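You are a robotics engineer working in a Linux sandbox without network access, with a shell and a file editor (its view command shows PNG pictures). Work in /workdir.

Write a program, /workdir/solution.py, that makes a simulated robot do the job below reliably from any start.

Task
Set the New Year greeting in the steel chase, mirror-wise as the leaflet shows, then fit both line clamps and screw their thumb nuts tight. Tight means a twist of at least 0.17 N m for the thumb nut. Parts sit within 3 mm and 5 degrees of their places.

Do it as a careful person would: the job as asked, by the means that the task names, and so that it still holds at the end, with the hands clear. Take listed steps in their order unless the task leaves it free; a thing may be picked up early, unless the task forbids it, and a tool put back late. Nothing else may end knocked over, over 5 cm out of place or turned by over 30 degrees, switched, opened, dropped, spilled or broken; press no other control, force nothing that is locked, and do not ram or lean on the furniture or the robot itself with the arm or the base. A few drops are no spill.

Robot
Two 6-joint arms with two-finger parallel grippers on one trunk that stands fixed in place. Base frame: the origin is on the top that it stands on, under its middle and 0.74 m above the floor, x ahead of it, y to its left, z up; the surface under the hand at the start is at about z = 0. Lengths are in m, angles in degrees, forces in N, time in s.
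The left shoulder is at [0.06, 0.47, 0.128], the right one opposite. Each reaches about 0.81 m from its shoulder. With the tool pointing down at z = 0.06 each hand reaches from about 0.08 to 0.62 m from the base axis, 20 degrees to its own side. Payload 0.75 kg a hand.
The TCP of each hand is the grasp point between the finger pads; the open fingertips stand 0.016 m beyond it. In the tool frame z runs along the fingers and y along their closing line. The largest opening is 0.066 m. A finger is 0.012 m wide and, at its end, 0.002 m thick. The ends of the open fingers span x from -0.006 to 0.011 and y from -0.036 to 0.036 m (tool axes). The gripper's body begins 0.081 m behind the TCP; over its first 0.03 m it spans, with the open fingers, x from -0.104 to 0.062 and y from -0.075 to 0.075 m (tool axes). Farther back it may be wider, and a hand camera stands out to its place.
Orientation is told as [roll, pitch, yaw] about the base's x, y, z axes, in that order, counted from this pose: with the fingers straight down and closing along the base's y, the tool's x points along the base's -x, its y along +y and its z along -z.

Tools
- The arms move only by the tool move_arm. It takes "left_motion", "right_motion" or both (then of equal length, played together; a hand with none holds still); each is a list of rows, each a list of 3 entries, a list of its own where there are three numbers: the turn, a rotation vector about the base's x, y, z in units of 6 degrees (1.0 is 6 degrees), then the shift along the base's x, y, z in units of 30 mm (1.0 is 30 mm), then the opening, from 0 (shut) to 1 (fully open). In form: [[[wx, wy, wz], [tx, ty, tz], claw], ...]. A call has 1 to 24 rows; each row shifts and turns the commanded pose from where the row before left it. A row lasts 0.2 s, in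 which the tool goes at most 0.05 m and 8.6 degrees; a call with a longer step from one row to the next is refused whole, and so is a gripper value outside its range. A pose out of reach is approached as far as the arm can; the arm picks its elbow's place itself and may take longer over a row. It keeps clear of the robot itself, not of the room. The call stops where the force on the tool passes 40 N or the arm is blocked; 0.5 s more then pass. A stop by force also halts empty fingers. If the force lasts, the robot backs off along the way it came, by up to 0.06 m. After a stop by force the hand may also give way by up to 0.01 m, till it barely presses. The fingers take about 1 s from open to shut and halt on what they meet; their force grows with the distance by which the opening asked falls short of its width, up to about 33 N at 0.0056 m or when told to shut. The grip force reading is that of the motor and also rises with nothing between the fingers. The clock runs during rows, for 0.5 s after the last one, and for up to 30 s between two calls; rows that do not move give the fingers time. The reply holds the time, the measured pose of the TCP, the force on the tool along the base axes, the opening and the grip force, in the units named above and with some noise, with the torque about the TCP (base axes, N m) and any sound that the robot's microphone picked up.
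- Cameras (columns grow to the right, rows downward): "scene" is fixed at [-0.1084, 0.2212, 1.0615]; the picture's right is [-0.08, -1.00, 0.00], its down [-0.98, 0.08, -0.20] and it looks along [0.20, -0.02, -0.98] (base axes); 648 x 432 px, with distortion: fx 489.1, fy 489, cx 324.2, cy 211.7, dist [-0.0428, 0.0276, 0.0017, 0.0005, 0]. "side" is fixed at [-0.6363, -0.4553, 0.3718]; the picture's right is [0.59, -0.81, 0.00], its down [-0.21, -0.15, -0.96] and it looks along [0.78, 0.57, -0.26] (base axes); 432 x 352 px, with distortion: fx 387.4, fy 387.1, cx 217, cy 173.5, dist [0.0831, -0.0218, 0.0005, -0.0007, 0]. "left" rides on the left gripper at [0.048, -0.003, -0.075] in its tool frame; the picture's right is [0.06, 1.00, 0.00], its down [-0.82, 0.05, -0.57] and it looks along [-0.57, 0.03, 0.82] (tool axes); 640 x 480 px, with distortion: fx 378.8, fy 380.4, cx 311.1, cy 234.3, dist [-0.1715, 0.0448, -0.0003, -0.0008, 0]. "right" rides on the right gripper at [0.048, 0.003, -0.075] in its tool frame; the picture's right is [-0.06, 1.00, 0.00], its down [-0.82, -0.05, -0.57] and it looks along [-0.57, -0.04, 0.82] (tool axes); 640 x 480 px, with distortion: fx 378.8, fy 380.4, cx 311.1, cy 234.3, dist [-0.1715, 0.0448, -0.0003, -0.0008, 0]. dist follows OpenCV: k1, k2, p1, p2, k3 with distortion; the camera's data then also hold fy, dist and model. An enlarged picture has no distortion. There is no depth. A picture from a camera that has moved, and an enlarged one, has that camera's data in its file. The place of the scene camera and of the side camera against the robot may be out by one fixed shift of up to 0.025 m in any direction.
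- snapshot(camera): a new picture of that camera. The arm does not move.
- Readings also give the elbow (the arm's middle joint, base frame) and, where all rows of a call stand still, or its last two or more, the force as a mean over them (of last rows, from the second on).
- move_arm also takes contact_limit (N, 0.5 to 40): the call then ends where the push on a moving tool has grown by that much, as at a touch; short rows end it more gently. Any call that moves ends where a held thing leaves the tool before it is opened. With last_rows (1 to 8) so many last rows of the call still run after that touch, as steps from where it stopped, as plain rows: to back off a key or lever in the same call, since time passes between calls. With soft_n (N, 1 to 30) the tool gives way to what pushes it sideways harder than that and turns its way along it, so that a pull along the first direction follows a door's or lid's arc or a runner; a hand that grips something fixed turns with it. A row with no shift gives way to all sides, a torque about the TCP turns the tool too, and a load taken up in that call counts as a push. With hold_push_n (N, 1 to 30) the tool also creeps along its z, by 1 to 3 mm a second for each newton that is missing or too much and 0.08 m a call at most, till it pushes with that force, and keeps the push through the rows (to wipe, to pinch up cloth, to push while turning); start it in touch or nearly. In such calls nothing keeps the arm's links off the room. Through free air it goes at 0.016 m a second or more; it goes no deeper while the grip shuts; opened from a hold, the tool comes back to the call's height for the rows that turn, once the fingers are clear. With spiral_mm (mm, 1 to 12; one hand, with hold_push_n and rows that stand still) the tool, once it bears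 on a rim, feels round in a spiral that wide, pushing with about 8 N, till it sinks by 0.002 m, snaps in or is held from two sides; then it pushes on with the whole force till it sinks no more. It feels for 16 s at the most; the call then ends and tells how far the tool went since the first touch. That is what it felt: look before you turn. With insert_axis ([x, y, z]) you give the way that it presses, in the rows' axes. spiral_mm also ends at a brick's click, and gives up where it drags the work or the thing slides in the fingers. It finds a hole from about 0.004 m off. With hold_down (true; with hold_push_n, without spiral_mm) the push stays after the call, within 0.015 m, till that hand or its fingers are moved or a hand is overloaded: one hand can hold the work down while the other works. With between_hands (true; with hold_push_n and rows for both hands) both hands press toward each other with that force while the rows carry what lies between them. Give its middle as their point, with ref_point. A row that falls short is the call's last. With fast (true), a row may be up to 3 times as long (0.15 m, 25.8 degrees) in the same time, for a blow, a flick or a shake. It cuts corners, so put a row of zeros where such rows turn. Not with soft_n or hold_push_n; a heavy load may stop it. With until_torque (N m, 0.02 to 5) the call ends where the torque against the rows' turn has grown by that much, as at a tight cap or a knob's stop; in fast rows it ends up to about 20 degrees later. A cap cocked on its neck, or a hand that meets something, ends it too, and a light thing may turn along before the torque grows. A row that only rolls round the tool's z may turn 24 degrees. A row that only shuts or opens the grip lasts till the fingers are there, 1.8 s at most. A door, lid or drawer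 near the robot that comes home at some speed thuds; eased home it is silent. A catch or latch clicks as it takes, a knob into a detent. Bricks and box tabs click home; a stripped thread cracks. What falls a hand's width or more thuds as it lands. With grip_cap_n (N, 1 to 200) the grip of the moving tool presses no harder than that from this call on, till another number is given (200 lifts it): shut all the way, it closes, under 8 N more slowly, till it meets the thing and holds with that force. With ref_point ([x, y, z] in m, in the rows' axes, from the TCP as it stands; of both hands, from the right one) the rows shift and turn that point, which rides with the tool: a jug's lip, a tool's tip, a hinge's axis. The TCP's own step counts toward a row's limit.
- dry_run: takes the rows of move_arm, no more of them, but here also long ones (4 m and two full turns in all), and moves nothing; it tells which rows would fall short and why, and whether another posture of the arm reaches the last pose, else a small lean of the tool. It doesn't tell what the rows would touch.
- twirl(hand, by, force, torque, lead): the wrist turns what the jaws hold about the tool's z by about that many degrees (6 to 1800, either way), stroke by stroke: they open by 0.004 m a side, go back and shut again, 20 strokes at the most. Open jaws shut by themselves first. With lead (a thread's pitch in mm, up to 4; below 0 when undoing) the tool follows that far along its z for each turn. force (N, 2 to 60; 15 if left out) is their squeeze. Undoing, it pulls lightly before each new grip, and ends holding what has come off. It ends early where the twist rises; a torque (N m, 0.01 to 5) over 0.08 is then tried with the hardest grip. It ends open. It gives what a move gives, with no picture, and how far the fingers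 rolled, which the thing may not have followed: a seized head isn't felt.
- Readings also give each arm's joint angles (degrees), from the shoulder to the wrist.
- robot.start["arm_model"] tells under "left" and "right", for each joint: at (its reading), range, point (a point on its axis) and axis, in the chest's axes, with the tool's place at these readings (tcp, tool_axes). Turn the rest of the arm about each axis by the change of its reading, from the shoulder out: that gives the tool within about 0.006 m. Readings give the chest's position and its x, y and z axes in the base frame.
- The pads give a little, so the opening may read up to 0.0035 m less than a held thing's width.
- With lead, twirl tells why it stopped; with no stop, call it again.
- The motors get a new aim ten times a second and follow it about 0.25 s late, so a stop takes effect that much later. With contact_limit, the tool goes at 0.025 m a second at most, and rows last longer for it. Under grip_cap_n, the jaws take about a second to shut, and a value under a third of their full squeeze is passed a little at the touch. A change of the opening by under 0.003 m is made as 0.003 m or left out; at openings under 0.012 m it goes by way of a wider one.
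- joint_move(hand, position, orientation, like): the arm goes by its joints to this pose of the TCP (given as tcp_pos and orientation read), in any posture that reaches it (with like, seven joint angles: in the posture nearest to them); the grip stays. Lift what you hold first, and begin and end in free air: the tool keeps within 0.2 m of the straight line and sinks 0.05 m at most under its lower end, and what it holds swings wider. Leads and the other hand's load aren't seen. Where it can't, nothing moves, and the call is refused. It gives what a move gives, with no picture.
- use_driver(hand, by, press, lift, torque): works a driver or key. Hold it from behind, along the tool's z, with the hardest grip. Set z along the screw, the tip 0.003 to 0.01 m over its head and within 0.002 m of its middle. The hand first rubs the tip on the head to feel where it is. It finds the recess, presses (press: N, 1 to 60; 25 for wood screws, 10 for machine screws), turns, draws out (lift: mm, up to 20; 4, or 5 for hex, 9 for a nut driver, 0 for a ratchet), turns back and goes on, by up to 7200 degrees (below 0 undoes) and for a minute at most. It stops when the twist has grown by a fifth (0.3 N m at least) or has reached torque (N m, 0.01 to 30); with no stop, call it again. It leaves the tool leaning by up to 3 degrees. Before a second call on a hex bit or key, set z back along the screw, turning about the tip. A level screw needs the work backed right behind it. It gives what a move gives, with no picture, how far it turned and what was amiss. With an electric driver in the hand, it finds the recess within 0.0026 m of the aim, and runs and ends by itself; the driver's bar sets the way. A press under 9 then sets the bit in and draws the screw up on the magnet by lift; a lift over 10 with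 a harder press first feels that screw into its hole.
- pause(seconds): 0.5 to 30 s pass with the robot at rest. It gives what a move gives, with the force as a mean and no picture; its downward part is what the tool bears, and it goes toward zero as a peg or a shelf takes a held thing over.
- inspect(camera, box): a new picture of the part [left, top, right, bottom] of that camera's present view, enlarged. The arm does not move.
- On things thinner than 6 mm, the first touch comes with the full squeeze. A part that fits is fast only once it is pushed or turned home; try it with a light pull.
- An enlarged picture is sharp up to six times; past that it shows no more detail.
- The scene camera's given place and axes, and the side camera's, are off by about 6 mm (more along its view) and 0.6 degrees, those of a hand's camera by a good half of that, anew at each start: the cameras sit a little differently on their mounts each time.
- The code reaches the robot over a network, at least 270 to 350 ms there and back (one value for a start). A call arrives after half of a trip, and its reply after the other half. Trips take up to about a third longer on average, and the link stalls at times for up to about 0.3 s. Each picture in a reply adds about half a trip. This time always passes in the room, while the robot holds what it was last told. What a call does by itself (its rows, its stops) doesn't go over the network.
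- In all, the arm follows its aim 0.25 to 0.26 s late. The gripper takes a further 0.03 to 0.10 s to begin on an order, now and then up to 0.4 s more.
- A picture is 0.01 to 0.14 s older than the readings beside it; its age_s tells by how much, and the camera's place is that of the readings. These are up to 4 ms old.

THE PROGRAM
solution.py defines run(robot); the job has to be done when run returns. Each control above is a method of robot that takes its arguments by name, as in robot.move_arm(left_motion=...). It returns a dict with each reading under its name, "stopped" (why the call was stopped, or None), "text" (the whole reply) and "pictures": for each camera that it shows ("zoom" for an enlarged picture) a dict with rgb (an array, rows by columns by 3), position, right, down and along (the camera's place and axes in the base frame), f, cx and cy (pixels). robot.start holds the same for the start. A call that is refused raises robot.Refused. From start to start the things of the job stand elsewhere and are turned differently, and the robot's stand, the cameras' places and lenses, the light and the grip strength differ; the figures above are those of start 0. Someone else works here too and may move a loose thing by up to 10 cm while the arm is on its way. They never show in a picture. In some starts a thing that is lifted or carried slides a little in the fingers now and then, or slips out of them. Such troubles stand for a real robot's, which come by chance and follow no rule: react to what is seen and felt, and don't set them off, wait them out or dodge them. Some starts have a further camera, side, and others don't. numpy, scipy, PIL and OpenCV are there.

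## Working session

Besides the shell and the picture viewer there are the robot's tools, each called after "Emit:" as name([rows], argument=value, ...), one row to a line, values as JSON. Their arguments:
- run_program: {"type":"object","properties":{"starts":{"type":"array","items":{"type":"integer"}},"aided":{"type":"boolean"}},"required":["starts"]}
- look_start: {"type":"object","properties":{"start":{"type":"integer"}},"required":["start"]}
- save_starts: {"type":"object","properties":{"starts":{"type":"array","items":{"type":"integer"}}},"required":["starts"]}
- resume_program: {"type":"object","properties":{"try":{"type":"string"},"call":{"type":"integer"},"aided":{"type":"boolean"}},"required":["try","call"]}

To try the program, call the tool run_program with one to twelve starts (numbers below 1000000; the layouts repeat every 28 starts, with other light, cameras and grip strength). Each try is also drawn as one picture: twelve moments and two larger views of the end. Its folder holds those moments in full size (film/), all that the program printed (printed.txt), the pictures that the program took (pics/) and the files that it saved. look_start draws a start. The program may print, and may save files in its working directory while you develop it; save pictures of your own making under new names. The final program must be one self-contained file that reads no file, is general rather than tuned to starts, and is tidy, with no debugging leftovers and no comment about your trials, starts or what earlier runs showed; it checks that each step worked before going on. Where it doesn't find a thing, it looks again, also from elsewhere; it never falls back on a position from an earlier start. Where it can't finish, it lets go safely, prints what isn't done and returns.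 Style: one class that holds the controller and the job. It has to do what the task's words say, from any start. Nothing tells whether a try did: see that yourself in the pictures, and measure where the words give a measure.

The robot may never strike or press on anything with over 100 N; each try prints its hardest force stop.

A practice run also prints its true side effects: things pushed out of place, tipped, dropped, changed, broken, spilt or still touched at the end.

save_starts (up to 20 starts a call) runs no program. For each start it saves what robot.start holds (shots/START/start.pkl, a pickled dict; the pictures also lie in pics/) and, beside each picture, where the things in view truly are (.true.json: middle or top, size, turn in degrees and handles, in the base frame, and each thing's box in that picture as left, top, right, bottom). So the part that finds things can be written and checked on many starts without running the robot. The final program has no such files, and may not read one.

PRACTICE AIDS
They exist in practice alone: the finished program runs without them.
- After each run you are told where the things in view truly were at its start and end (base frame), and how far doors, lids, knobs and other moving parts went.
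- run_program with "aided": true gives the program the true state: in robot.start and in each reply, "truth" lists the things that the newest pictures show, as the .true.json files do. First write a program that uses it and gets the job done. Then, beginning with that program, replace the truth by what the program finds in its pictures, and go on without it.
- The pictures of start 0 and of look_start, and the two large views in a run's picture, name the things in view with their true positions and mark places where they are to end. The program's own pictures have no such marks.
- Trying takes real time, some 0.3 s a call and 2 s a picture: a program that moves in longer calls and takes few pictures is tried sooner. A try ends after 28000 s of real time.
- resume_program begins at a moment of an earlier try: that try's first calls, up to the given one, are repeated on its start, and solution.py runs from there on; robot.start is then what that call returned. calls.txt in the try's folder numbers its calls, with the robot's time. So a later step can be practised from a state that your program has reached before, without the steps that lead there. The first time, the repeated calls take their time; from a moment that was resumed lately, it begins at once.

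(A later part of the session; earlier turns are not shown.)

View /workdir/tmp/m.png

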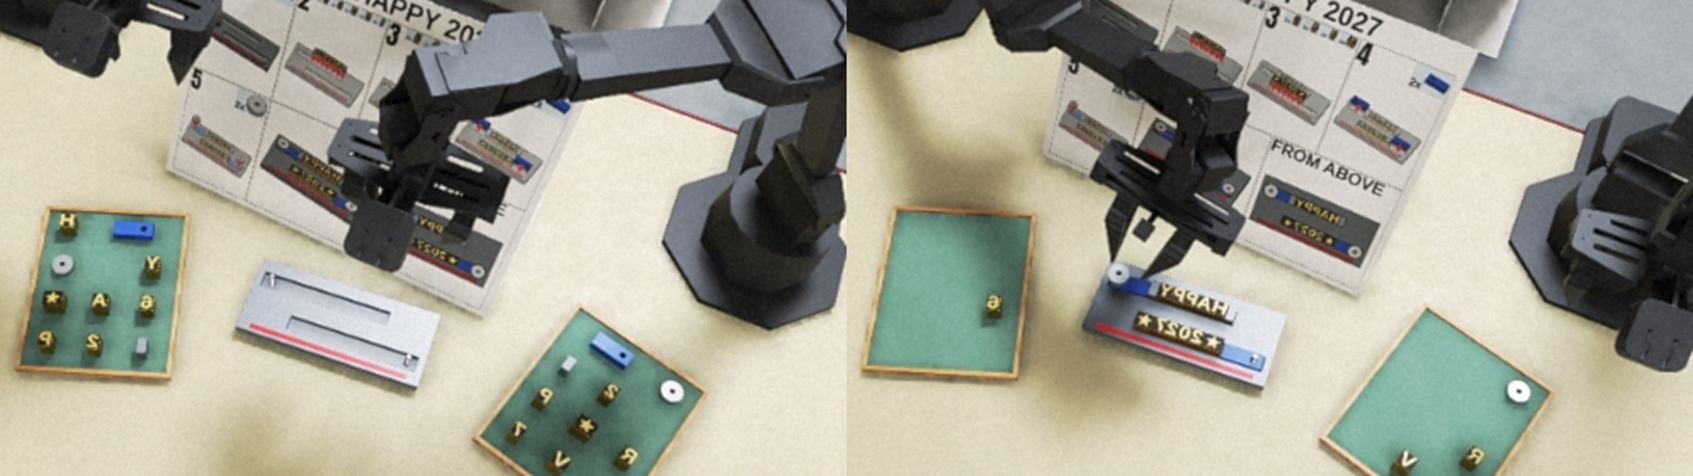

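```bash
cd /workdir; ls; wc src/*.py; cat src/a_head.py; cat dev/build.sh
```

```text
__pycache__
dev
pics
runs
shots
solution.py
src
start0
tmp
  310  1928 13856 src/a_head.py
  613  3897 35103 src/b_core.py
  741  4519 40271 src/c_job.py
    2     3    44 src/d_run.py
 1666 10347 89274 total
"""Set "HAPPY 2027" mirror-wise in the chase, fit both line clamps and tighten their nuts.

Lengths are in millimetres and poses are 4x4 matrices. A thing's frame lies in the middle of its
foot, x along the line of type and y toward the head of the letter.

One Kalman filter holds the joint offsets of both arms, the seats of the hand cameras and the poses
of all things. It is fed by fitting known outlines to the edges in the hand cameras' pictures.
"""
import re
from contextlib import suppress
from itertools import product
from types import SimpleNamespace as Record

import cv2
import numpy as np
from scipy.linalg import block_diag
from scipy.spatial.transform import Rotation

# The two lines, each from the closed end of its slot; `way` is the side of that end along x.
LINES = (Record(name="HAPPY", y=21.0, way=1, kinds=("space", "H", "A", "P", "P", "Y", "space")),
         Record(name="2027", y=-21.0, way=-1, kinds=("star", "7", "2", "0", "2", "star")))
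NUT_TORQUE = 0.17

CHASE_TOP, SLOT_FLOOR, SLOT_HALF, SLOT_END, SLOT_BACK = 16.0, 8.0, 9.5, 51.0, 97.0
STUD_X, STUD_TOP, PITCH = 86.0, 29.0, 1.0
NUT_START, NUT_SEAT = 26.5, 20.0
FELT, DEPTH, RELIEF, CLAMP_HOLE = 7.0, 17.7, 2.2, 12.3
SIZES = {"chase": (210.0, 92.0, CHASE_TOP), "space": (9.8, DEPTH, 19.0),
         "clamp": (45.5, DEPTH, 12.0), "nut": (24.6, 24.6, 8.0)}
WIDTHS = {"H": 17.0, "A": 17.5, "P": 14.3, "Y": 16.2, "star": 22.8, "2": 13.6, "0": 13.9,
          "7": 12.9, "6": 14.7, "R": 15.2, "V": 18.0}
SIZES.update({kind: (width, DEPTH, 23.0) for kind, width in WIDTHS.items()})
PIECES = [kind for kind in SIZES if kind != "chase"]
SIZES["slab"] = SIZES["space"][::-1]  # a space that lies flat
REPEATS = {"H": 180, "0": 180, "space": 180, "slab": 180, "nut": 10}  # degrees after which it looks the same
GRIP_DEPTHS = {"space": 9.0, "clamp": 6.0, "nut": 6.0, **dict.fromkeys(WIDTHS, 11.0)}

# Outlines of the raised, mirrored faces; the face lies to the left, and "/" begins a counter.
GLYPHS = {
    "H": "-7.1,7.2 -7.1,-7.2 -3.5,-7.2 -3.5,-1 3.5,-1 3.5,-7.2 7.1,-7.2 7.1,7.2 3.5,7.2 3.5,1.5 "
         "-3.5,1.5 -3.5,7.2",
    "A": "-1.9,7.2 -7.35,-7.2 -4.25,-7.2 -2.8,-3.5 2.8,-3.5 4.25,-7.2 7.35,-7.2 1.9,7.2 / "
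         "0,4.9 2.1,-1.2 -2.1,-1.2",
    "P": "-4.3,6.2 -5.3,5.1 -5.8,3.4 -5.7,1.4 -4.9,-.4 -3.6,-1.5 -2,-2.1 2.75,-2.1 2.75,-7.2 "
         "5.75,-7.2 5.75,7.2 -1.5,7.2 -3.1,6.9 / "
         "2.75,4.8 2.75,.2 -1,.2 -2.2,.8 -2.8,2.1 -2.7,3.6 -2,4.4 -.8,4.8",
    "Y": "-6.75,7.2 -1.55,-1.3 -1.55,-7.2 1.55,-7.2 1.55,-1.3 6.75,7.2 3.55,7.2 0,1.2 -3.55,7.2",
    "star": "-7.55,1.8 -3.15,-1.8 -4.7,-7.15 0,-4.05 4.7,-7.15 3.15,-1.8 7.55,1.8 1.95,2 0,7.2 "
            "-1.95,2",
    "2": "-3.4,6.5 -4.5,5.5 -5.1,4.2 -5,1.8 -3.7,-.1 .4,-3.2 1.7,-4.8 -5.35,-4.8 -5.35,-7.2 "
         "5.35,-7.2 5.35,-5.2 4.5,-3.7 2.4,-1.6 -1.2,1.4 -2.1,3 -1.7,4.2 -.4,4.9 1.3,4.6 2.2,3 "
         "5.25,3.1 4.7,5.1 3.2,6.6 1.3,7.2 -1.6,7.1",
    "0": "0,7.25 -2.6,6.75 -4.25,5.5 -5.2,3.5 -5.6,0 -5.2,-3.5 -4.15,-5.5 -2.5,-6.75 0,-7.25 "
         "2.5,-6.75 4.15,-5.5 5.2,-3.5 5.6,0 5.2,3.5 4.25,5.5 2.6,6.75 / "
         "0,5.1 1.3,4.7 2.05,3.4 2.35,0 2.05,-3.4 1.3,-4.6 0,-5 -1.3,-4.6 -2.05,-3.4 -2.35,0 "
         "-2.05,3.4 -1.3,4.7",
    "7": "-5.05,7.2 -5.05,4.9 -2.7,1.2 -1.3,-1.6 -.45,-4.2 -.15,-7.2 2.85,-7.2 2.6,-4.4 1.75,-1.7 "
         ".55,.6 -2.25,4.85 5.05,4.85 5.05,7.2",
    "6": "-2.2,7 -4.4,6 -5.4,4 -2.4,3.6 -1.2,4.9 .9,4.8 2.3,3.2 2.6,.7 -.2,2 -3.8,1.4 -5.7,-.8 "
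         "-5.8,-3.8 -3.8,-6.4 -.6,-7.2 3.2,-6.4 5.5,-3.4 5.9,1.4 4.4,5.2 1.6,7 / "
         "-.8,-.1 1.5,-.4 2.4,-2.2 1.8,-4.2 0,-5 -2,-4.2 -2.5,-2",
    "R": "-3.9,6.4 -5.2,4.7 -5.5,2.1 -4.6,.2 -2.6,-1.2 -6.1,-7.2 -3.1,-7.2 .1,-1.7 3.25,-1.7 "
         "3.25,-7.2 6.1,-7.2 6.1,7.2 -1.3,7.2 / -2.5,3.8 -1.1,4.8 3.25,4.8 3.25,.6 -1.3,.6 -2.7,2.1",
    "V": "-7.6,7.2 -1.75,-7.2 1.75,-7.2 7.6,7.2 4.1,7.2 0,-4.6 -4.1,7.2",
}

# What grows toward the inside of an outline, as a mix of red, green and blue; "any" has no sign.
COLOURS = {"light": (.58, .58, .58), "dark": (-.58, -.58, -.58), "red": (1, -.5, -.5),
           "steel": (-.5, -.5, 1), "blue": (-1, 0, 1), "green": (-1, 1, 0), "any": (0, 0, 0)}

# The gripper, in the tool frame. Finger edges: outer, tip, tip and back, for a shut +y finger.
FULL_OPENING, WRIST = 66.0, 200.0
TIP = np.array([3.5, 0.0, 15.3])
FINGER_EDGES = (((14.2, 15.7, -14), (8.7, 1.6, 15.5)), ((9.5, 0, 15.37), (-1, -.11, 15.2)),
                ((-1, -.11, 15.2), (-11.9, 2.96, -14)))
FINGER_COVER = ((11, -1, 17), (-2, -1, 17), (-26, 4, -40), (-15, 60, -45), (14, 75, -30),
                (17, 22, -22), (11, 3, 17))
FINGER_HULL = ((-3, 15.3, 4), (4, 15.3, 4), (11, 15.3, 4), (-7, 0, 6), (12, 0, 8), (-13, -15, 10), (15, -15, 16),
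               (-22, -30, 16), (22, -30, 22), (-30, -45, 25), (30, -45, 25))  # x, z and thickness
BODY = np.array([(x, y, -81) for x in (-104, 62, -90, 48) for y in range(-75, 76, 10)]
                + [(65, y, -63) for y in range(-20, 21, 10)], float)
DOWN = np.diag([-1.0, 1.0, -1.0, 1.0])
JOINTS = [0, 1, 3, 4, 5, 6]
DEGREE = np.pi / 180
CARRY, HIGH = 75.0, 130.0

# Degrees by which each joint's command has to lead it against gravity and against friction, with the
# wrist 400 mm from the shoulder, and what is added to that for each 150 mm more.
SAG = np.array([(0, 0), (-1.2, -.6), (-.2, .1), (0, 0), (-.05, -.1), (0, 0)])
FRICTION = np.array([(.13, 0), (1, .24), (.4, 0), (.02, 0), (.22, 0), (.1, 0)])

# The points of the table that a survey may have to look at.
GRID = np.mgrid[-140:660:20, -560:580:20]
TABLE = GRID.reshape(2, -1).T.astype(float)


def shift(x=0.0, y=0.0, z=0.0):
    pose = np.eye(4)
    pose[:3, 3] = x, y, z
    return pose


def step_pose(step):
    """The pose that a shift and a rotation vector stand for."""
    pose = shift(*step[:3])
    pose[:3, :3] = cv2.Rodrigues(np.array(step[3:], float))[0]
    return pose


def pose_step(pose):
    return np.r_[pose[:3, 3], Rotation.from_matrix(pose[:3, :3]).as_rotvec()]


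def turn(axis, degrees):
    return step_pose(np.eye(6)[3 + "xyz".index(axis)] * degrees * DEGREE)


def frame(axes, position):
    """A pose from three roughly square axes and a position."""
    left, _, right = np.linalg.svd(np.array(axes, float).T)
    pose = shift(*position)
    pose[:3, :3] = left @ right
    return pose


def invert(pose):
    return np.linalg.inv(pose)


def apply(pose, points):
    return np.asarray(points, float) @ pose[:3, :3].T + pose[:3, 3]


def adjoint(pose):
    axes = pose[:3, :3]
    return np.block([[axes, np.cross(pose[:3, 3], axes.T).T], [np.zeros((3, 3)), axes]])


def difference(pose, other):
    """The shift and the turn about base axes that lead from `other` to `pose`."""
    return np.r_[pose[:3, 3] - other[:3, 3], pose_step(pose @ invert(other))[3:]]


def displaced(pose, step):
    moved = step_pose(np.r_[0, 0, 0, step[3:]]) @ pose
    moved[:3, 3] = pose[:3, 3] + step[:3]
    return moved


def bearing(vector):
    return np.degrees(np.arctan2(vector[1], vector[0]))


def wrap(degrees):
    return (degrees + 180) % 360 - 180


def distances(points, others):
    """How far each of `points` lies from the nearest of `others`, seen from above."""
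    others = np.reshape(others, (-1, 2))
    return np.linalg.norm(np.asarray(points)[..., None, :2] - others, axis=-1).min(-1, initial=1000)


def hand_pose(heading, tilt, tip=TIP):
    """The tool's pose with its tip at the origin; a tilt leans it back, toward its camera."""
    return turn("z", heading) @ turn("y", -tilt) @ DOWN @ shift(*np.negative(tip))


def spread(shifts, degrees):
    return np.r_[np.broadcast_to(shifts, 3), np.broadcast_to(degrees, 3) * DEGREE]


def rectangle(x0, x1, y0, y1):
    return np.array([(x0, y0), (x1, y0), (x1, y1), (x0, y1)], float)


def circle(x, radius):
    angles = np.arange(24) * np.pi / 12
    return np.c_[x + radius * np.cos(angles), radius * np.sin(angles)]


def box_corners(size):
    foot = rectangle(-size[0] / 2, size[0] / 2, -size[1] / 2, size[1] / 2)
    return np.r_[np.c_[foot, np.zeros(4)], np.c_[foot, np.full(4, size[2])]]


def outline(polygon, z, colour, spacing, weight=1.0, near=1.0):
    """Edge samples round a polygon: point, tangent, colour, weight, and weight on the near side."""
    samples = []
    for start, end in zip(polygon, np.roll(polygon, -1, 0)):
        length = np.linalg.norm(end - start)
        count = max(1, round(length / spacing))
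        for part in (np.arange(count) + .5) / count:
            samples.append([*(start + part * (end - start)), z, *((end - start) / length), 0,
                            *COLOURS[colour], weight, weight * near])
    return samples


def make_shape(samples, size):
    samples = np.array(samples)
    return Record(points=samples[:, :3], tangents=samples[:, 3:6], colours=samples[:, 6:9],
                  weights=samples[:, 9], near=samples[:, 10], size=np.array(size))


def glyph_loops(kind):
    return [np.array([corner.split(",") for corner in loop.split()], float) for loop in GLYPHS[kind].split("/")]


def glyph_picture(kind, offset, half, cell):
    fine = np.zeros((4 * (2 * half + 1),) * 2, np.float32)
    loops = [((loop + offset) / cell + half) * 4 + 1.5 for loop in glyph_loops(kind)]
    cv2.fillPoly(fine, [np.round(loop).astype(np.int32) for loop in loops], 1)
    return cv2.GaussianBlur(cv2.resize(fine, None, fx=.25, fy=.25, interpolation=cv2.INTER_AREA), (0, 0), 1)


def shape_of(kind):
    """The edges by which a thing is known, all in the plane of its top."""
    width, depth, top = SIZES[kind]
    rim = rectangle(-width / 2, width / 2, -depth / 2, depth / 2)
    if kind == "chase":
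        samples = outline(rim, top, "steel", 3)
        samples += outline(rectangle(-90, 90, -42.55, -36.5), top, "red", 3)
        for line in LINES:
            ends = sorted((line.way * SLOT_END, -line.way * SLOT_BACK))
            slot = rectangle(*ends, line.y - SLOT_HALF, line.y + SLOT_HALF)
            samples += outline(slot, top, "any", 3, .2)
    elif kind == "clamp":
        samples = outline(rim, top, "blue", 1.5, near=0) + outline(rim, top, "any", 3, .3)
        samples += outline(circle(CLAMP_HOLE, 3.7)[::-1], top, "light", 1, near=.4)
    elif kind == "nut":
        samples = outline(circle(0, width / 2 - .3), top, "any", 1.5, .5)
        samples += outline(circle(0, 3.3), top, "any", 1, 1.5)
    elif kind in ("space", "slab"):
        samples = outline(rim - .15 * np.sign(rim), top, "any", 1)
    else:
        samples = []
        for polygon in glyph_loops(kind):
            samples += outline(polygon, top, "light", 1.2, near=.15)
        samples += outline(rim, top - RELIEF, "any", 2, .3, near=.3)
    return make_shape(samples, SIZES[kind])


def finger_shape(opening):
    """The edges of both fingertips as the hand's camera sees them against the table."""
    samples = []
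    for side in (-1, 1):
        for edge in FINGER_EDGES:
            start, end = (np.array(edge) + (0, opening / 2, 0)) * (1, side, 1)
            tangent = side * (end - start) / np.linalg.norm(end - start)
            samples += [[*(start + part * (end - start)), *tangent, *COLOURS["dark"], 1, 1]
                        for part in np.linspace(.12, .88, 10)]
    return make_shape(samples, (0, 0, 0))


def project(picture, points):
    """Pixels of points that are given in the camera's frame."""
    depth = np.maximum(points[..., 2], 1.0)
    x, y = points[..., 0] / depth, points[..., 1] / depth
    k1, k2, p1, p2, k3 = picture.dist
    r2 = np.minimum(x * x + y * y, 2.0)
    gain = 1 + r2 * (k1 + r2 * (k2 + r2 * k3))
    return np.stack([x * gain + 2 * p1 * x * y + p2 * (r2 + 2 * x * x),
                     y * gain + p1 * (r2 + 2 * y * y) + 2 * p2 * x * y], -1) * picture.focal + picture.centre


def sample(image, pixels, outside=None):
    grid = pixels.reshape(len(pixels), -1, 2).astype(np.float32)
    border = cv2.BORDER_REPLICATE if outside is None else cv2.BORDER_CONSTANT
    values = cv2.remap(image, grid, None, cv2.INTER_LINEAR, borderMode=border, borderValue=outside or 0)
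    return values.reshape(pixels.shape[:-1] + image.shape[2:])


def cover(mask, pixels):
    cv2.fillPoly(mask, [np.round(np.clip(pixels, -3000, 3000)).astype(np.int32)], 0)


def is_felt(colours):
    red, green, blue = np.moveaxis(colours, -1, 0)
    return (green > 1.15 * red + 1) & (green > 1.02 * blue)


def has_colour(kind, colours):
    """Which colours are those of a kind of piece: blue, brass, or a grey that is cooler than the table."""
    red, green, blue = np.moveaxis(colours + 12, -1, 0)
    if kind == "clamp":
        return (blue > 1.5 * red) & (blue > 1.18 * green)
    if kind in GLYPHS:
        return (blue < .62 * green) & (red > .95 * green)
    table = (red > .95 * green) & (blue < .9 * red) & (blue > .65 * red)
    warmth = np.median((blue / red)[table]) if table.mean() > .1 else .8
    return (blue > 1.1 * warmth * red) & (blue < 1.5 * red) & ~is_felt(colours) & (green > 45)


def job_steps():
    """All types, then the clamps, then the nuts, each with its place in the chase."""
    types, clamps, nuts = [], [], []
    for line in LINES:
        edge, before = SLOT_END, None
        for kind in line.kinds:
            edge -= SIZES[kind][0] + .2
            place = shift(line.way * (edge + SIZES[kind][0] / 2), line.y, SLOT_FLOOR)
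            types.append(Record(kind=kind, line=line, place=place, before=before, thing=None, done=False))
            before = types[-1]
        stud = shift(-line.way * STUD_X, line.y) @ turn("z", 90 + 90 * line.way)
        for steps, kind, place in ((clamps, "clamp", stud @ shift(-CLAMP_HOLE, 0, SLOT_FLOOR)),
                                   (nuts, "nut", stud @ shift(z=NUT_START))):
            steps.append(Record(kind=kind, line=line, place=place, before=before, thing=None, done=False))
    return types + clamps + nuts


#!/bin/bash
# build.sh [RUN CALL] : dev build (EXP=file appends an experiment);  build.sh final : clean build
cd /workdir
if [ "$1" = final ]; then cat src/a_head.py src/b_core.py src/c_job.py src/d_run.py > solution.py
else cat src/a_head.py src/b_core.py src/c_job.py dev/tail2.py $EXP > solution.py
  [ -n "$1" ] && sed -i "s/^RESUME=None/RESUME=('$1',$2)/" solution.py; fi
python -m py_compile solution.py
```

```bash
cd /workdir; cat src/c_job.py
```

```text
    # ------------------------------------------------------------------ finding the things

    def outside(self, point):
        """How far a point lies outside the area of the trays and the chase, beyond which tall things may stand."""
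        if len(self.area) < 3:
            return np.inf
        return max(-cv2.pointPolygonTest(cv2.convexHull(np.float32(self.area)), tuple(point[:2]), True), 0)

    def look_from(self, arm, goal):
        arm.claw = arm.claw if self.held(arm) else FULL_OPENING
        with suppress(self.Blocked, self.robot.Refused):
            self.travel(arm, goal)
            self.move(arm, goal, rest=1)
        return self.look(arm)

    def view(self, arm, point, height=105.0, twist=0.0):
        """A picture with a point of the table well before the hand's camera, or None."""
        heading = bearing(point[:2] - arm.shoulder[:2]) + twist
        for swing in (0, 60, -60, 120, -120):
            for back in (45, 10, 110):
                goal = shift(*point[:2], height) @ turn("z", heading + swing) @ shift(-back) @ DOWN
                if self.outside(goal[:3, 3]) < 25 and self.reaches(arm, goal):
                    return self.look_from(arm, goal)
        return None

    def best_view(self, goals):
        """A picture from one of some poses, each given with its cost, by whichever arm gets there best."""
        option = self.best(Record(arm=arm, poses=[goal], cost=cost) for goal, cost in goals for arm in self.arms)
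        return option and self.look_from(option.arm, *option.poses)

    def nearest_arm(self, point):
        return min(self.arms, key=lambda arm: distances(point, arm.shoulder[:2]))

    def note_felt(self, picture):
        """Mark the points of the table where a picture shows the felt of a tray."""
        points = apply(invert(self.camera(picture)), np.c_[TABLE, np.full(len(TABLE), FELT)])
        pixels = project(picture, points)[None]
        shown = (sample(self.unhidden(picture), pixels, 0)[0] > .99) & (points[:, 2] > 20)
        felt = np.float32(shown & is_felt(sample(cv2.blur(picture.image, (5, 5)), pixels)[0]))
        self.felt |= cv2.blur(felt.reshape(GRID.shape[1:]), (3, 3)).ravel() > .5
        self.area = np.unique(np.r_[self.area, TABLE[self.felt]], axis=0)

    def overviews(self):
        """Wide pictures of the table: the fixed camera's first, then the hands' from the side and from above."""
        for arm in self.arms:
            self.park(arm)
        yield self.as_picture(self.robot.snapshot(camera="scene")["pictures"]["scene"])
        for arm in self.arms:
            self.move(arm, shift(250, 400 * arm.side, 220) @ turn("z", -90 * arm.side) @ DOWN, rest=1)
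            yield self.look(arm)
            self.park(arm)
        for arm in self.arms if len(self.area) else ():
            yield self.view(arm, self.area.mean(0), 180)

    def find_chase(self, arm=None):
        """Look for the chase all over the table, and make sure of it from close by."""
        for picture in filter(None, self.overviews()):
            self.note_felt(picture)
            origin = shift(250)
            scores = self.search(picture, self.unhidden(picture), invert(self.camera(picture)) @ origin, "chase",
                                 300, range(0, 360, 5), 2.5)
            for score, place in self.peaks(*scores, 2.5, 3, 60):
                middle = (origin @ place)[:3, 3]
                if score - self.outside(middle) / 300 > .33:
                    self.restart(self.chase, origin @ place, spread((25, 25, .2), (.05, .05, 6)))
                    if self.close_in(arm or self.nearest_arm(middle)):
                        return
        raise self.Setback("the chase is not to be found")

    def close_in(self, arm):
        """Measure the chase from three sides, and with it the errors of an arm and its camera."""
        seen = 0
        for height, twist, reach in ((130, 0, 60), (80, 35, 8), (70, -30, 8)):
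            picture = self.view(arm, self.where(self.chase)[:3, 3], height, twist)
            if not picture:
                return False
            if not seen and not self.held(arm):
                self.track_fingers(picture)
            if not self.track(picture, self.chase, reach, range(-15, 16, 3) if reach > 10 else (-2, 0, 2)):
                break
            self.note_felt(picture)
            self.area = np.r_[self.area, apply(self.where(self.chase), box_corners(self.chase.size))[:4, :2]]
            seen += 1
        arm.calibrated = seen > 1
        return arm.calibrated

    def sight_chase(self, picture):
        """Measure the chase, which a touch or another hand may have shifted."""
        before = self.where(self.chase)
        self.loosen(self.chase, spread((.7, .7, .02), (.005, .005, .3)))
        if not self.track(picture, self.chase, 8, (-3, 0, 3)):
            self.loosen(self.chase, spread((30, 30, .02), (.005, .005, 10)))
            if not self.track(picture, self.chase, 130, range(-45, 46, 3), .7):
                self.rise(picture.arm)
                if not self.close_in(picture.arm):
                    self.find_chase(picture.arm)
                raise self.Setback("the chase was lost from sight")
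        if np.linalg.norm(difference(self.where(self.chase), before) / spread(8, 4)) > 1:
            raise self.Setback("the chase has moved")

    def adopt(self, find, thing=None):
        """Take a find for the present pose of a thing, or for a new thing."""
        sigma = spread((4, 4, .3 if find.on_felt else 2), (.2, .2, 4))
        if thing is None:
            thing = self.new_thing(find.kind, find.pose, sigma)
        else:
            repeat = REPEATS.get(find.kind, 360)
            turned = wrap(bearing(self.where(thing)[:3, 0]) - bearing(find.pose[:3, 0]))
            self.restart(thing, find.pose @ turn("z", repeat * round(turned / repeat)), sigma)
        thing.merit, thing.on_felt = find.merit, find.on_felt
        return thing

    def take_stock(self, picture, centre, reach):
        """Note the pieces that stand in the trays round a point; gives what looks like a missing one elsewhere."""
        strays = []
        for find in self.spot(picture, centre, reach):
            there = [thing for thing in self.pieces() if distances(self.where(thing)[:3, 3], find.pose[:2, 3]) < 11]
            if not there and find.on_felt:
                self.adopt(find)
            elif not there and find.kind in self.missing() and find.merit > (.35 if find.kind == "space" else .5):
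                strays.append(Record(kind=find.kind, pose=find.pose, sides=SIZES[find.kind][:2]))
            elif there and there[0].carrier is None and there[0].merit < find.merit:
                if there[0].kind != find.kind:
                    self.forget(there.pop(0))
                self.adopt(find, *there[:1])
        return strays

    def forget(self, thing):
        self.things = [other for other in self.things if other is not thing]
        for step in self.steps:
            step.thing = None if step.thing is thing else step.thing

    def lose(self, thing):
        """Give a thing up; it is to be looked for where it was, and along the way that it was carried."""
        now = self.where(thing)[:3, 3]
        if thing.on_felt and thing.carrier is None:
            self.vacated.append(now)
        carried = any(thing.carrier is arm for arm in self.arms)
        self.last_seen = list(np.linspace(now, thing.origin[:3, 3] if carried else now, 6)[:, :2])
        self.forget(thing)

    def missing(self):
        """The kinds of piece of which fewer are known than the job needs."""
        needed, known = [step.kind for step in self.steps], [thing.kind for thing in self.things]
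        return sorted({kind for kind in needed if known.count(kind) < needed.count(kind)})

    def survey(self):
        """Make sure that no piece is missing; a second search looks from another side."""
        if not (self.sweep(0) or self.sweep(70)):
            raise self.Setback("not to be found: " + ", ".join(self.missing()))
        self.last_seen = []

    def sweep(self, twist):
        """Look over the table until no piece is missing: where one was lost, the trays, then round them."""
        unseen, lost, examined = np.ones(len(TABLE), bool), self.last_seen, []
        centre = lost[2] if lost else self.tool(max(self.arms, key=lambda arm: not arm.parked))[:2, 3]
        while self.missing():
            gaps = distances(TABLE, TABLE[self.felt])
            if lost:
                gaps = np.minimum(gaps + 30, distances(TABLE, lost) - 70)
            gaps = np.minimum(gaps, distances(TABLE, self.where(self.chase)[:2, 3]) / 2 + 30)
            rings = np.where(unseen, np.ceil(np.maximum(gaps - 10, 0) / 50), np.inf)
            if rings.min() > 3:
                return False
            first = np.argmin(rings * 2000 + distances(TABLE, centre))
            centre = TABLE[(rings == rings[first]) & (distances(TABLE, TABLE[first]) < 85)].mean(0)
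            unseen[first] = False
            picture = self.view(self.nearest_arm(centre), centre, twist=twist)
            if not picture:
                unseen &= distances(TABLE, [centre, TABLE[first]]) > 40
                continue
            strays = self.take_stock(picture, centre, 90)
            self.note_felt(picture)
            points = apply(invert(self.camera(picture)), np.c_[TABLE, np.full(len(TABLE), 25)])
            clear = sample(cv2.erode(self.unhidden(picture), np.ones((61, 61)), borderValue=0),
                           project(picture, points)[None], 0)[0]
            unseen &= (clear < .99) | (distances(TABLE, centre) > 80)
            if lost or rings.min() > 0:
                strays += [patch for kind in self.missing() for patch in self.patches(picture, kind, centre, 105)]
                for stray in strays:
                    place = stray.pose[:3, 3]
                    if stray.kind in self.missing() and self.outside(place) < 130 and distances(place, examined) > 15:
                        self.rescue(stray.kind, place)
                        examined.append(place[:2])
        return True

    def orient_symmetric(self):
        """Take pieces that look the same both ways to stand the way round that their neighbours do."""
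        others = [thing for thing in self.loose() if thing.kind in GLYPHS and thing.kind not in REPEATS]
        for thing in self.loose():
            if thing.on_felt and REPEATS.get(thing.kind) == 180:
                nearest = min(others + [self.chase],
                              key=lambda other: distances(self.where(other)[:3, 3], self.where(thing)[:2, 3]))
                if self.where(thing)[:3, 0] @ self.where(nearest)[:3, 0] < 0:
                    thing.pose.value = thing.pose.value @ turn("z", 180)

    # ------------------------------------------------------------------ picking up

    @staticmethod
    def grasp(step, heading, tilt, room):
        """The tool's pose in the frame of a piece, with the fingertips `room` away from its neighbour in the line."""
        width, _, top = SIZES[step.kind]
        along = 6.0 if step.kind == "clamp" else -step.line.way * max(6 + room - width / 2, 0)
        corner = 5 * np.sin(abs(tilt) * DEGREE) * (step.kind == "clamp")
        return (shift(along, 0, top - GRIP_DEPTHS[step.kind] + corner)
                @ hand_pose(heading, tilt, (0, 0, TIP[2]) if step.kind == "nut" else TIP))

    @staticmethod
    def span(thing, grasp):
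        """A thing's width between the fingers."""
        return thing.size[0] if thing.kind == "nut" else np.abs(grasp[:2, 1]) @ thing.size[:2]

    def crowding(self, thing, grasp, pose):
        """How far the open hand would reach into other things when it grasps a thing that is at `pose`."""
        half = self.span(thing, grasp) / 2 + 5
        fingers = [(x, side * (half + y), z) for x, z, thick in FINGER_HULL for y in (0, thick) for side in (-1, 1)]
        points = apply(pose @ grasp, np.r_[fingers, BODY])
        points, worst = points[points[:, 2] < 36], 0.0
        for other in self.things:
            if other is not thing:
                inside = other.size * (.5, .5, 0) + 2 - np.abs(apply(invert(self.where(other)), points))
                inside[:, 2] = 2 * (self.top(other) + 1.5 - points[:, 2])
                worst = inside.min(1).max(initial=worst)
        return worst

    def destination(self, arm, step, grasp):
        """A step's place in the chase; a nut goes there turned so that the arm's wrist is straight."""
        if step.kind != "nut":
            return step.place
        pose = self.where(self.chase) @ step.place
        return step.place @ turn("z", bearing(pose[:3, 3] - arm.shoulder) - bearing(-(pose @ grasp)[:3, 0]))

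    def grips(self, step, things, headings):
        """All ways to take one of these things, each with what it costs."""
        tilts = [0] if step.kind == "nut" else [0, 8, -8, 16, -16, 24, -24, 32, -32]
        for thing, heading, tilt in product(things, range(0, 360, 30) if step.kind == "nut" else headings, tilts):
            grasp = self.grasp(step, heading, tilt, 2 if thing.on_felt else 5)
            cost = abs(tilt) / 8 + (tilt < 0) * .3 + self.crowding(thing, grasp, self.where(thing)) + thing.misses
            for arm in self.arms:
                yield Record(arm=arm, thing=thing, grasp=grasp, cost=cost)

    def transfer(self, grip, target, cost=0.0):
        """The option of taking a thing by a grip and bringing it to `target`."""
        return Record(arm=grip.arm, thing=grip.thing, grasp=grip.grasp, target=target, cost=grip.cost + cost,
                      poses=[self.where(grip.thing) @ grip.grasp, target @ grip.grasp])

    def free_places(self, near):
        """The nearest places in the trays that have been emptied, well apart."""
        taken, free = [self.where(thing)[:2, 3] for thing in self.loose() if thing.kind != "lump"], []
        for place in sorted(self.vacated, key=lambda place: distances(place, near[:2])):
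            if distances(place, taken) > 32:
                taken.append(place[:2])
                free.append(shift(*place[:2], FELT))
        return free[:4]

    def fetch(self, step):
        """Pick up a piece for a step; one that no grip takes to its place is first stood elsewhere."""
        self.survey()
        self.orient_symmetric()
        things = [step.thing] if step.thing else [thing for thing in self.loose() if thing.kind == step.kind]
        chase = self.where(self.chase)
        option = self.best(self.transfer(grip, chase @ self.destination(grip.arm, step, grip.grasp))
                           for grip in self.grips(step, things, (0, 180)))
        if option:
            self.pick(option.arm, option.thing, option.grasp)
            if step.kind == "space" and option.arm.opening > DEPTH:
                self.put_back(option.arm)
                self.lose(option.thing)
                self.rescue(step.kind, self.where(option.thing)[:3, 3], lying=True)
                raise self.Setback("the space lay on its side")
< truncated lines 271-443 >
..., spread(1, 1))
                self.restart(step.thing, shift(z=-1.5) @ step.place, spread((.3, .3, 3), (1, 1, .1)), self.chase)
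                raise self.Setback("the nut is on its stud already")
            turning = lump.settled and self.best(self.turnings(lump))
            option = turning or self.best(self.removals(lump))
            if option:
                self.carry(option)
            self.lose(lump)
            if not option:
                return
            place, lying = option.target[:3, 3], lying and not turning

    # ------------------------------------------------------------------ putting in place

    def holding(self, arm, place):
        """The tool's pose that brings what it holds to a place in the chase."""
        return self.where(self.chase) @ place @ invert(self.held(arm).pose.value)

    def sight_held(self, arm):
        """Measure the chase and the piece in the fingers, which may have slid; tells if the piece was seen."""
        picture, thing = self.look(arm), self.held(arm)
        tops = [apply(pose, (0, 0, thing.size[2]))
                for pose in (self.expect(arm, thing)[0], self.seek(picture, thing, 6, (-4, 0, 4)))]
        slid = distances(tops[0], tops[1][:2]) > 1.2
        self.loosen(thing, spread((2, .2, 2), (.5, 4, .5)) if slid else spread((.2, .05, .2), (.1, .4, .1)))
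        seen = self.track(picture, thing, 6, (-4, 0, 4), .4)
        self.sight_chase(picture)
        return seen

    def thread(self, arm, place, edge, depth):
        """Lower the held piece toward `place` till its foot is `depth` below an edge, feeling for the way in."""
        thing = self.held(arm)
        self.move(arm, self.holding(arm, shift(z=edge - 5.5 - place[2, 3]) @ place), pace=3)
        if self.in_chase(thing)[2, 3] > edge - depth:
            felt = self.play(arm, [arm.aim] * 2, hold_push_n=4, spiral_mm=3, insert_axis=[0, 0, -1])
            if not felt["stopped"]:
                arm.goal = self.tool(arm)
                self.start_afresh(arm)
            if self.in_chase(thing)[2, 3] > edge - depth:
                raise self.Setback(f"the {thing.kind} does not go in")

    def approach(self, arm, place, clear):
        """Carry the held piece to `clear` millimetres above a place in the chase."""
        self.travel(arm, self.holding(arm, place))
        seen = False
        for height in (clear + 18, clear + 6):
            self.descend(arm, self.holding(arm, place), [height])
            seen |= self.sight_held(arm)
        if not seen:
            raise self.Setback(f"the {self.held(arm).kind} has shifted in the fingers")
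        self.descend(arm, self.holding(arm, place), [clear])

    def line_end(self, step):
        """How far the part of a line that is set before a step reaches, counted toward its closed end."""
        if not step.before:
            return SLOT_END
        return step.line.way * self.in_chase(step.before.thing)[0, 3] - step.before.thing.size[0] / 2

    def set_type(self, arm, step):
        """Lower a type into the slot behind its neighbour and slide it up to its place."""
        thing, way = step.thing, step.line.way
        short = max(way * step.place[0, 3] + thing.size[0] / 2 - self.line_end(step), 0) + 5
        entry = shift(-way * short) @ step.place
        self.approach(arm, entry, CHASE_TOP - SLOT_FLOOR + 4)
        self.thread(arm, entry, CHASE_TOP, 2.5)
        push = 0.0
        for _ in range(5):
            self.move(arm, self.holding(arm, shift(way * push) @ step.place), pace=2.5)
            short = way * (step.place - self.in_chase(thing))[0, 3]
            if short < .5 or push >= 7:
                break
            push = min(push + short, 7)
        if self.in_chase(thing)[2, 3] > CHASE_TOP - 2.5:
            raise self.Setback(f"the {thing.kind} has come out of the slot")
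        self.release(arm, shift(self.in_chase(thing)[0, 3], step.line.y, SLOT_FLOOR), self.chase)

    def fit_clamp(self, arm, step):
        """Thread a clamp over its stud and lower it into the slot, which is tighter than the hole.

        Leaning toward an outer corner and drawn that way against the stud, its foot is over the slot's middle.
        """
        def leaning(side, pull, height):
            return (step.place @ shift(CLAMP_HOLE + pull, side * pull, height - SLOT_FLOOR)
                    @ turn("y", 2.3) @ turn("x", -2.3 * side) @ shift(-CLAMP_HOLE))

        self.approach(arm, leaning(0, 0, SLOT_FLOOR), STUD_TOP - SLOT_FLOOR + 4)
        self.thread(arm, leaning(0, 0, SLOT_FLOOR), STUD_TOP, 3)
        for side in (1, -1):
            if self.in_chase(step.thing)[2, 3] > CHASE_TOP - 1.8:
                self.move(arm, *[self.holding(arm, leaning(side, 2, height))
                                 for height in (CHASE_TOP + 5, SLOT_FLOOR + 2)], pace=2)
        if self.in_chase(step.thing)[2, 3] > CHASE_TOP - 1.8:
            self.thread(arm, step.place, CHASE_TOP, 1.8)
        self.move(arm, self.holding(arm, shift(z=.5) @ step.place), pace=1)
        self.release(arm, step.place, self.chase)

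    def start_nut(self, arm, step):
        """Put a nut on its stud and give it its first turn."""
        place = self.destination(arm, step, invert(step.thing.pose.value))
        self.approach(arm, place, STUD_TOP - NUT_START + 4)
        self.thread(arm, place, STUD_TOP, 1.3)
        self.sight_held(arm)
        if np.linalg.norm((self.in_chase(step.thing) - place)[:3, 3]) > 2:
            raise self.Setback("the nut does not sit on its stud")
        self.restart(step.thing, shift(z=-.4) @ place, spread((.3, .3, 1), (1, 1, .1)), self.chase)
        with suppress(self.Blocked):
            self.roll(arm, max(-self.free_arc(arm, step.thing)[0], 30))
        self.grip(arm, arm.opening + 12)

    def check(self, picture, step):
        """See that a piece that has been let go sits in its place; the next type will close a small gap."""
        arm, thing = picture.arm, step.thing
        self.sight_chase(picture)
        if not self.track(picture, thing, 4, (-3, 0, 3)):
            self.move(arm, shift(z=20) @ arm.goal)
            if not self.track(self.look(arm), thing, 4, (-3, 0, 3)):
                self.confirm(arm, thing)
                self.restart(thing, self.in_chase(thing), spread(.5, .5), self.chase)
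        follower = next((other.kind for other in self.steps if other.before is step), None)
        along = {"clamp": 1.5, None: 2.5}.get(follower, 8)
        if (np.abs(pose_step(invert(step.place) @ self.in_chase(thing))) > spread((along, 1.5, 2), 4)).any():
            raise self.Setback(f"the {step.kind} does not sit in its place")

    def review(self, step):
        """Look again at a type that has been set; if it has been upset since, it is to be set anew."""
        above = self.where(step.thing) @ shift(z=45)
        picture = self.best_view((above @ hand_pose(heading, 0), heading % 180 / 90) for heading in range(0, 360, 90))
        if picture:
            step.done = False
            self.loosen(step.thing, spread((2, .3, .3), .5))
            self.check(picture, step)
            step.done = True

    # ------------------------------------------------------------------ screwing

    def over_nut(self, arm, nut, heading, inset=.5):
        """The pose for gripping a nut on its stud, `inset` farther onto the pads than the tool's axis."""
        foot = self.where(nut)[:3, 3]
        tips = max(foot[2] + 2, NUT_SEAT + 3)
        heading += bearing(foot - arm.shoulder)
        return shift(*foot[:2], tips + TIP[2]) @ turn("z", heading) @ DOWN @ shift(-inset)

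    def free_arc(self, arm, nut):
        """The headings between which a hand can roll over a nut without meeting the robot itself."""
        nearer = shift(*self.where(nut)[:2, 3] * -5 / np.hypot(*self.where(nut)[:2, 3]))
        free = [side for side in range(-160, 161, 10) if self.reaches(arm, nearer @ self.over_nut(arm, nut, side))]
        arc = max(np.split(free or [0], np.flatnonzero(np.diff(free) > 10) + 1), key=len)
        return arc[0], arc[-1]

    def roll(self, arm, degrees):
        """Turn a gripped nut down along its thread; tells whether it met resistance."""
        poses = [arm.aim @ turn("z", degrees * part) @ shift(z=PITCH * degrees * part / 360)
                 for part in np.linspace(0, 1, int(degrees / 14) + 2)[1:]]
        stopped = self.play(arm, poses, until_torque=.13)["stopped"]
        arm.goal = self.tool(arm)
        return bool(stopped)

    def take_nut(self, arm, nut, *how):
        """Grip a nut on its stud, clear of the clamp."""
        arm.claw, goal = nut.size[0] + 11, self.over_nut(arm, nut, *how)
        if distances(goal[:3, 3], self.tool(arm)[:2, 3]) > 15:
            self.travel(arm, goal)
        self.move(arm, shift(z=goal[2, 3] + 24 - arm.goal[2, 3]) @ arm.goal)
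        self.jump(arm, shift(z=24) @ goal)
        self.descend(arm, goal, [10])
        picture = self.look(arm)
        self.sight_chase(picture)
        self.loosen(nut, spread((.05, .05, .7), .05))
        if not self.track(picture, nut, 4, least=.4) and self.in_chase(nut)[2, 3] > NUT_START - 2:
            self.confirm(arm, nut)
            raise self.Setback("the nut is not on its stud")
        self.arrive(arm, self.over_nut(arm, nut, *how), (1.5, 2, 1.6))
        self.grip(arm, 0)
        if abs(arm.opening - nut.size[0]) > 3:
            raise self.Setback("the fingers did not take the nut squarely")

    def wring(self, arm, inset):
        """Turn on in small steps till the nut is well over tight or the pads slip; gives the greatest twist."""
        twists = []
        for _ in range(24):
            aim = arm.aim @ shift(inset) @ turn("z", 4) @ shift(-inset)
            reply = self.play(arm, [aim] * 4)
            twists.append(-np.dot(reply[arm.name + "_ft_torque"], arm.reading[:3, 2]))
            if twists[-1] > NUT_TORQUE + .15 or max(twists[:-10], default=0) > NUT_TORQUE:
                break
        arm.goal = self.tool(arm)
        return max(twists)

    def room_to_screw(self, nut):
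        """The arm that is to screw a nut down, and the headings at which its strokes end and begin."""
        for arm in sorted(self.arms, key=lambda arm: self.strain(arm, self.over_nut(arm, nut, 0)) + arm.parked):
            last, first = self.free_arc(arm, nut)
            if first - last >= 100:
                return arm, last, first
        raise self.Setback("no hand has room to turn the nut")

    def screw_nut(self, nut):
        """Run a nut down stroke by stroke, then tighten it; the last twist is always a forward one."""
        arm, last, first = self.room_to_screw(nut)
        seated = tight = False
        for _ in range(30):
            self.take_nut(arm, nut, *(((first + last) / 2 + 45, 3.0) if seated else (first,)))
            low = self.in_chase(nut)[2, 3] < NUT_SEAT + 2.2
            try:
                if seated:
                    tight, seated = low and self.wring(arm, 3.0) > NUT_TORQUE + .07, False
                else:
                    seated = self.roll(arm, first - last) and low
                    nut.pose.value = shift(z=0 if seated else PITCH * (last - first) / 360) @ nut.pose.value
            except self.Blocked:
                here = wrap(bearing(-arm.goal[:3, 0]) - bearing(arm.goal[:3, 3] - arm.shoulder))
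                last, first = max((last, here - 30), (here + 10, first), key=lambda arc: arc[1] - arc[0])
            self.grip(arm, nut.size[0] + 11)
            if tight:
                return
            if first - last < 70:
                break
        raise self.Setback("the nut does not come tight")

    # ------------------------------------------------------------------ the job

    def carry_out(self):
        """Do the first step that is not done yet."""
        step = self.pending()[0]
        if not (step.kind == "nut" and step.thing and step.thing.carrier is self.chase):
            arm = next((arm for arm in self.arms if self.held(arm)), None) or self.fetch(step)
            step.thing.misses += 1
            if step.thing.misses > 3:
                self.put_back(arm)
                if step.before and step.kind != "nut":
                    self.review(step.before)
                raise self.Setback(f"the {step.kind} needs a new grip")
            {"clamp": self.fit_clamp, "nut": self.start_nut}.get(step.kind, self.set_type)(arm, step)
        if step.kind == "nut":
            self.screw_nut(step.thing)
        else:
            self.move(arm, shift(z=32) @ arm.goal)
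            self.check(self.look(arm), step)
        step.done = True

    def recover(self):
        """Get both hands into free air, with nothing in them but a piece that is on its way to the chase."""
        for arm in self.arms:
            thing = self.held(arm)
            if thing and arm.opening < 6:
                self.lose(thing)
            elif thing and all(step.thing is not thing for step in self.steps):
                self.put_back(arm)
            elif not thing and not arm.claw:
                self.grip(arm, arm.opening + 11)
            self.rise(arm)
        for thing in self.loose():
            if thing.kind == "lump":
                self.lose(thing)

    def persist(self, action):
        """Do something, starting it anew after each setback, up to a limit."""
        reasons = []
        while True:
            try:
                if reasons:
                    self.recover()
                return action()
            except (self.Setback, self.robot.Refused) as setback:
                reasons.append(str(setback))
                self.setbacks += 1
                if len(reasons) > 11 or self.setbacks > 70 or sum("to be found" in text for text in reasons) > 1:
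                    raise self.Setback(reasons[-1]) from None

    def prepare(self):
        self.find_chase()
        for arm in self.arms:
            if not arm.calibrated and not self.close_in(arm):
                raise self.Setback(f"the {arm.name} hand's camera does not see the chase")
        self.survey()

    def withdraw(self):
        """Put down whatever is still held and take both hands away."""
        self.recover()
        for arm in self.arms:
            if self.held(arm):
                self.put_back(arm)
        for arm in sorted(self.arms, key=lambda arm: arm.parked):
            self.park(arm)

    def run(self):
        try:
            self.persist(self.prepare)
            while self.pending():
                self.persist(self.carry_out)
            print("The greeting is set, both clamps are fitted and both nuts are tight.")
        except self.Setback as reason:
            print(f"Stopped ({reason}). Not done:",
                  ", ".join(f"{step.kind} of the line {step.line.name}" for step in self.pending()))
        self.setbacks = 0
        try:
            self.persist(self.withdraw)
        except self.Setback as reason:
            print(f"The hands are not clear ({reason}).")
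```

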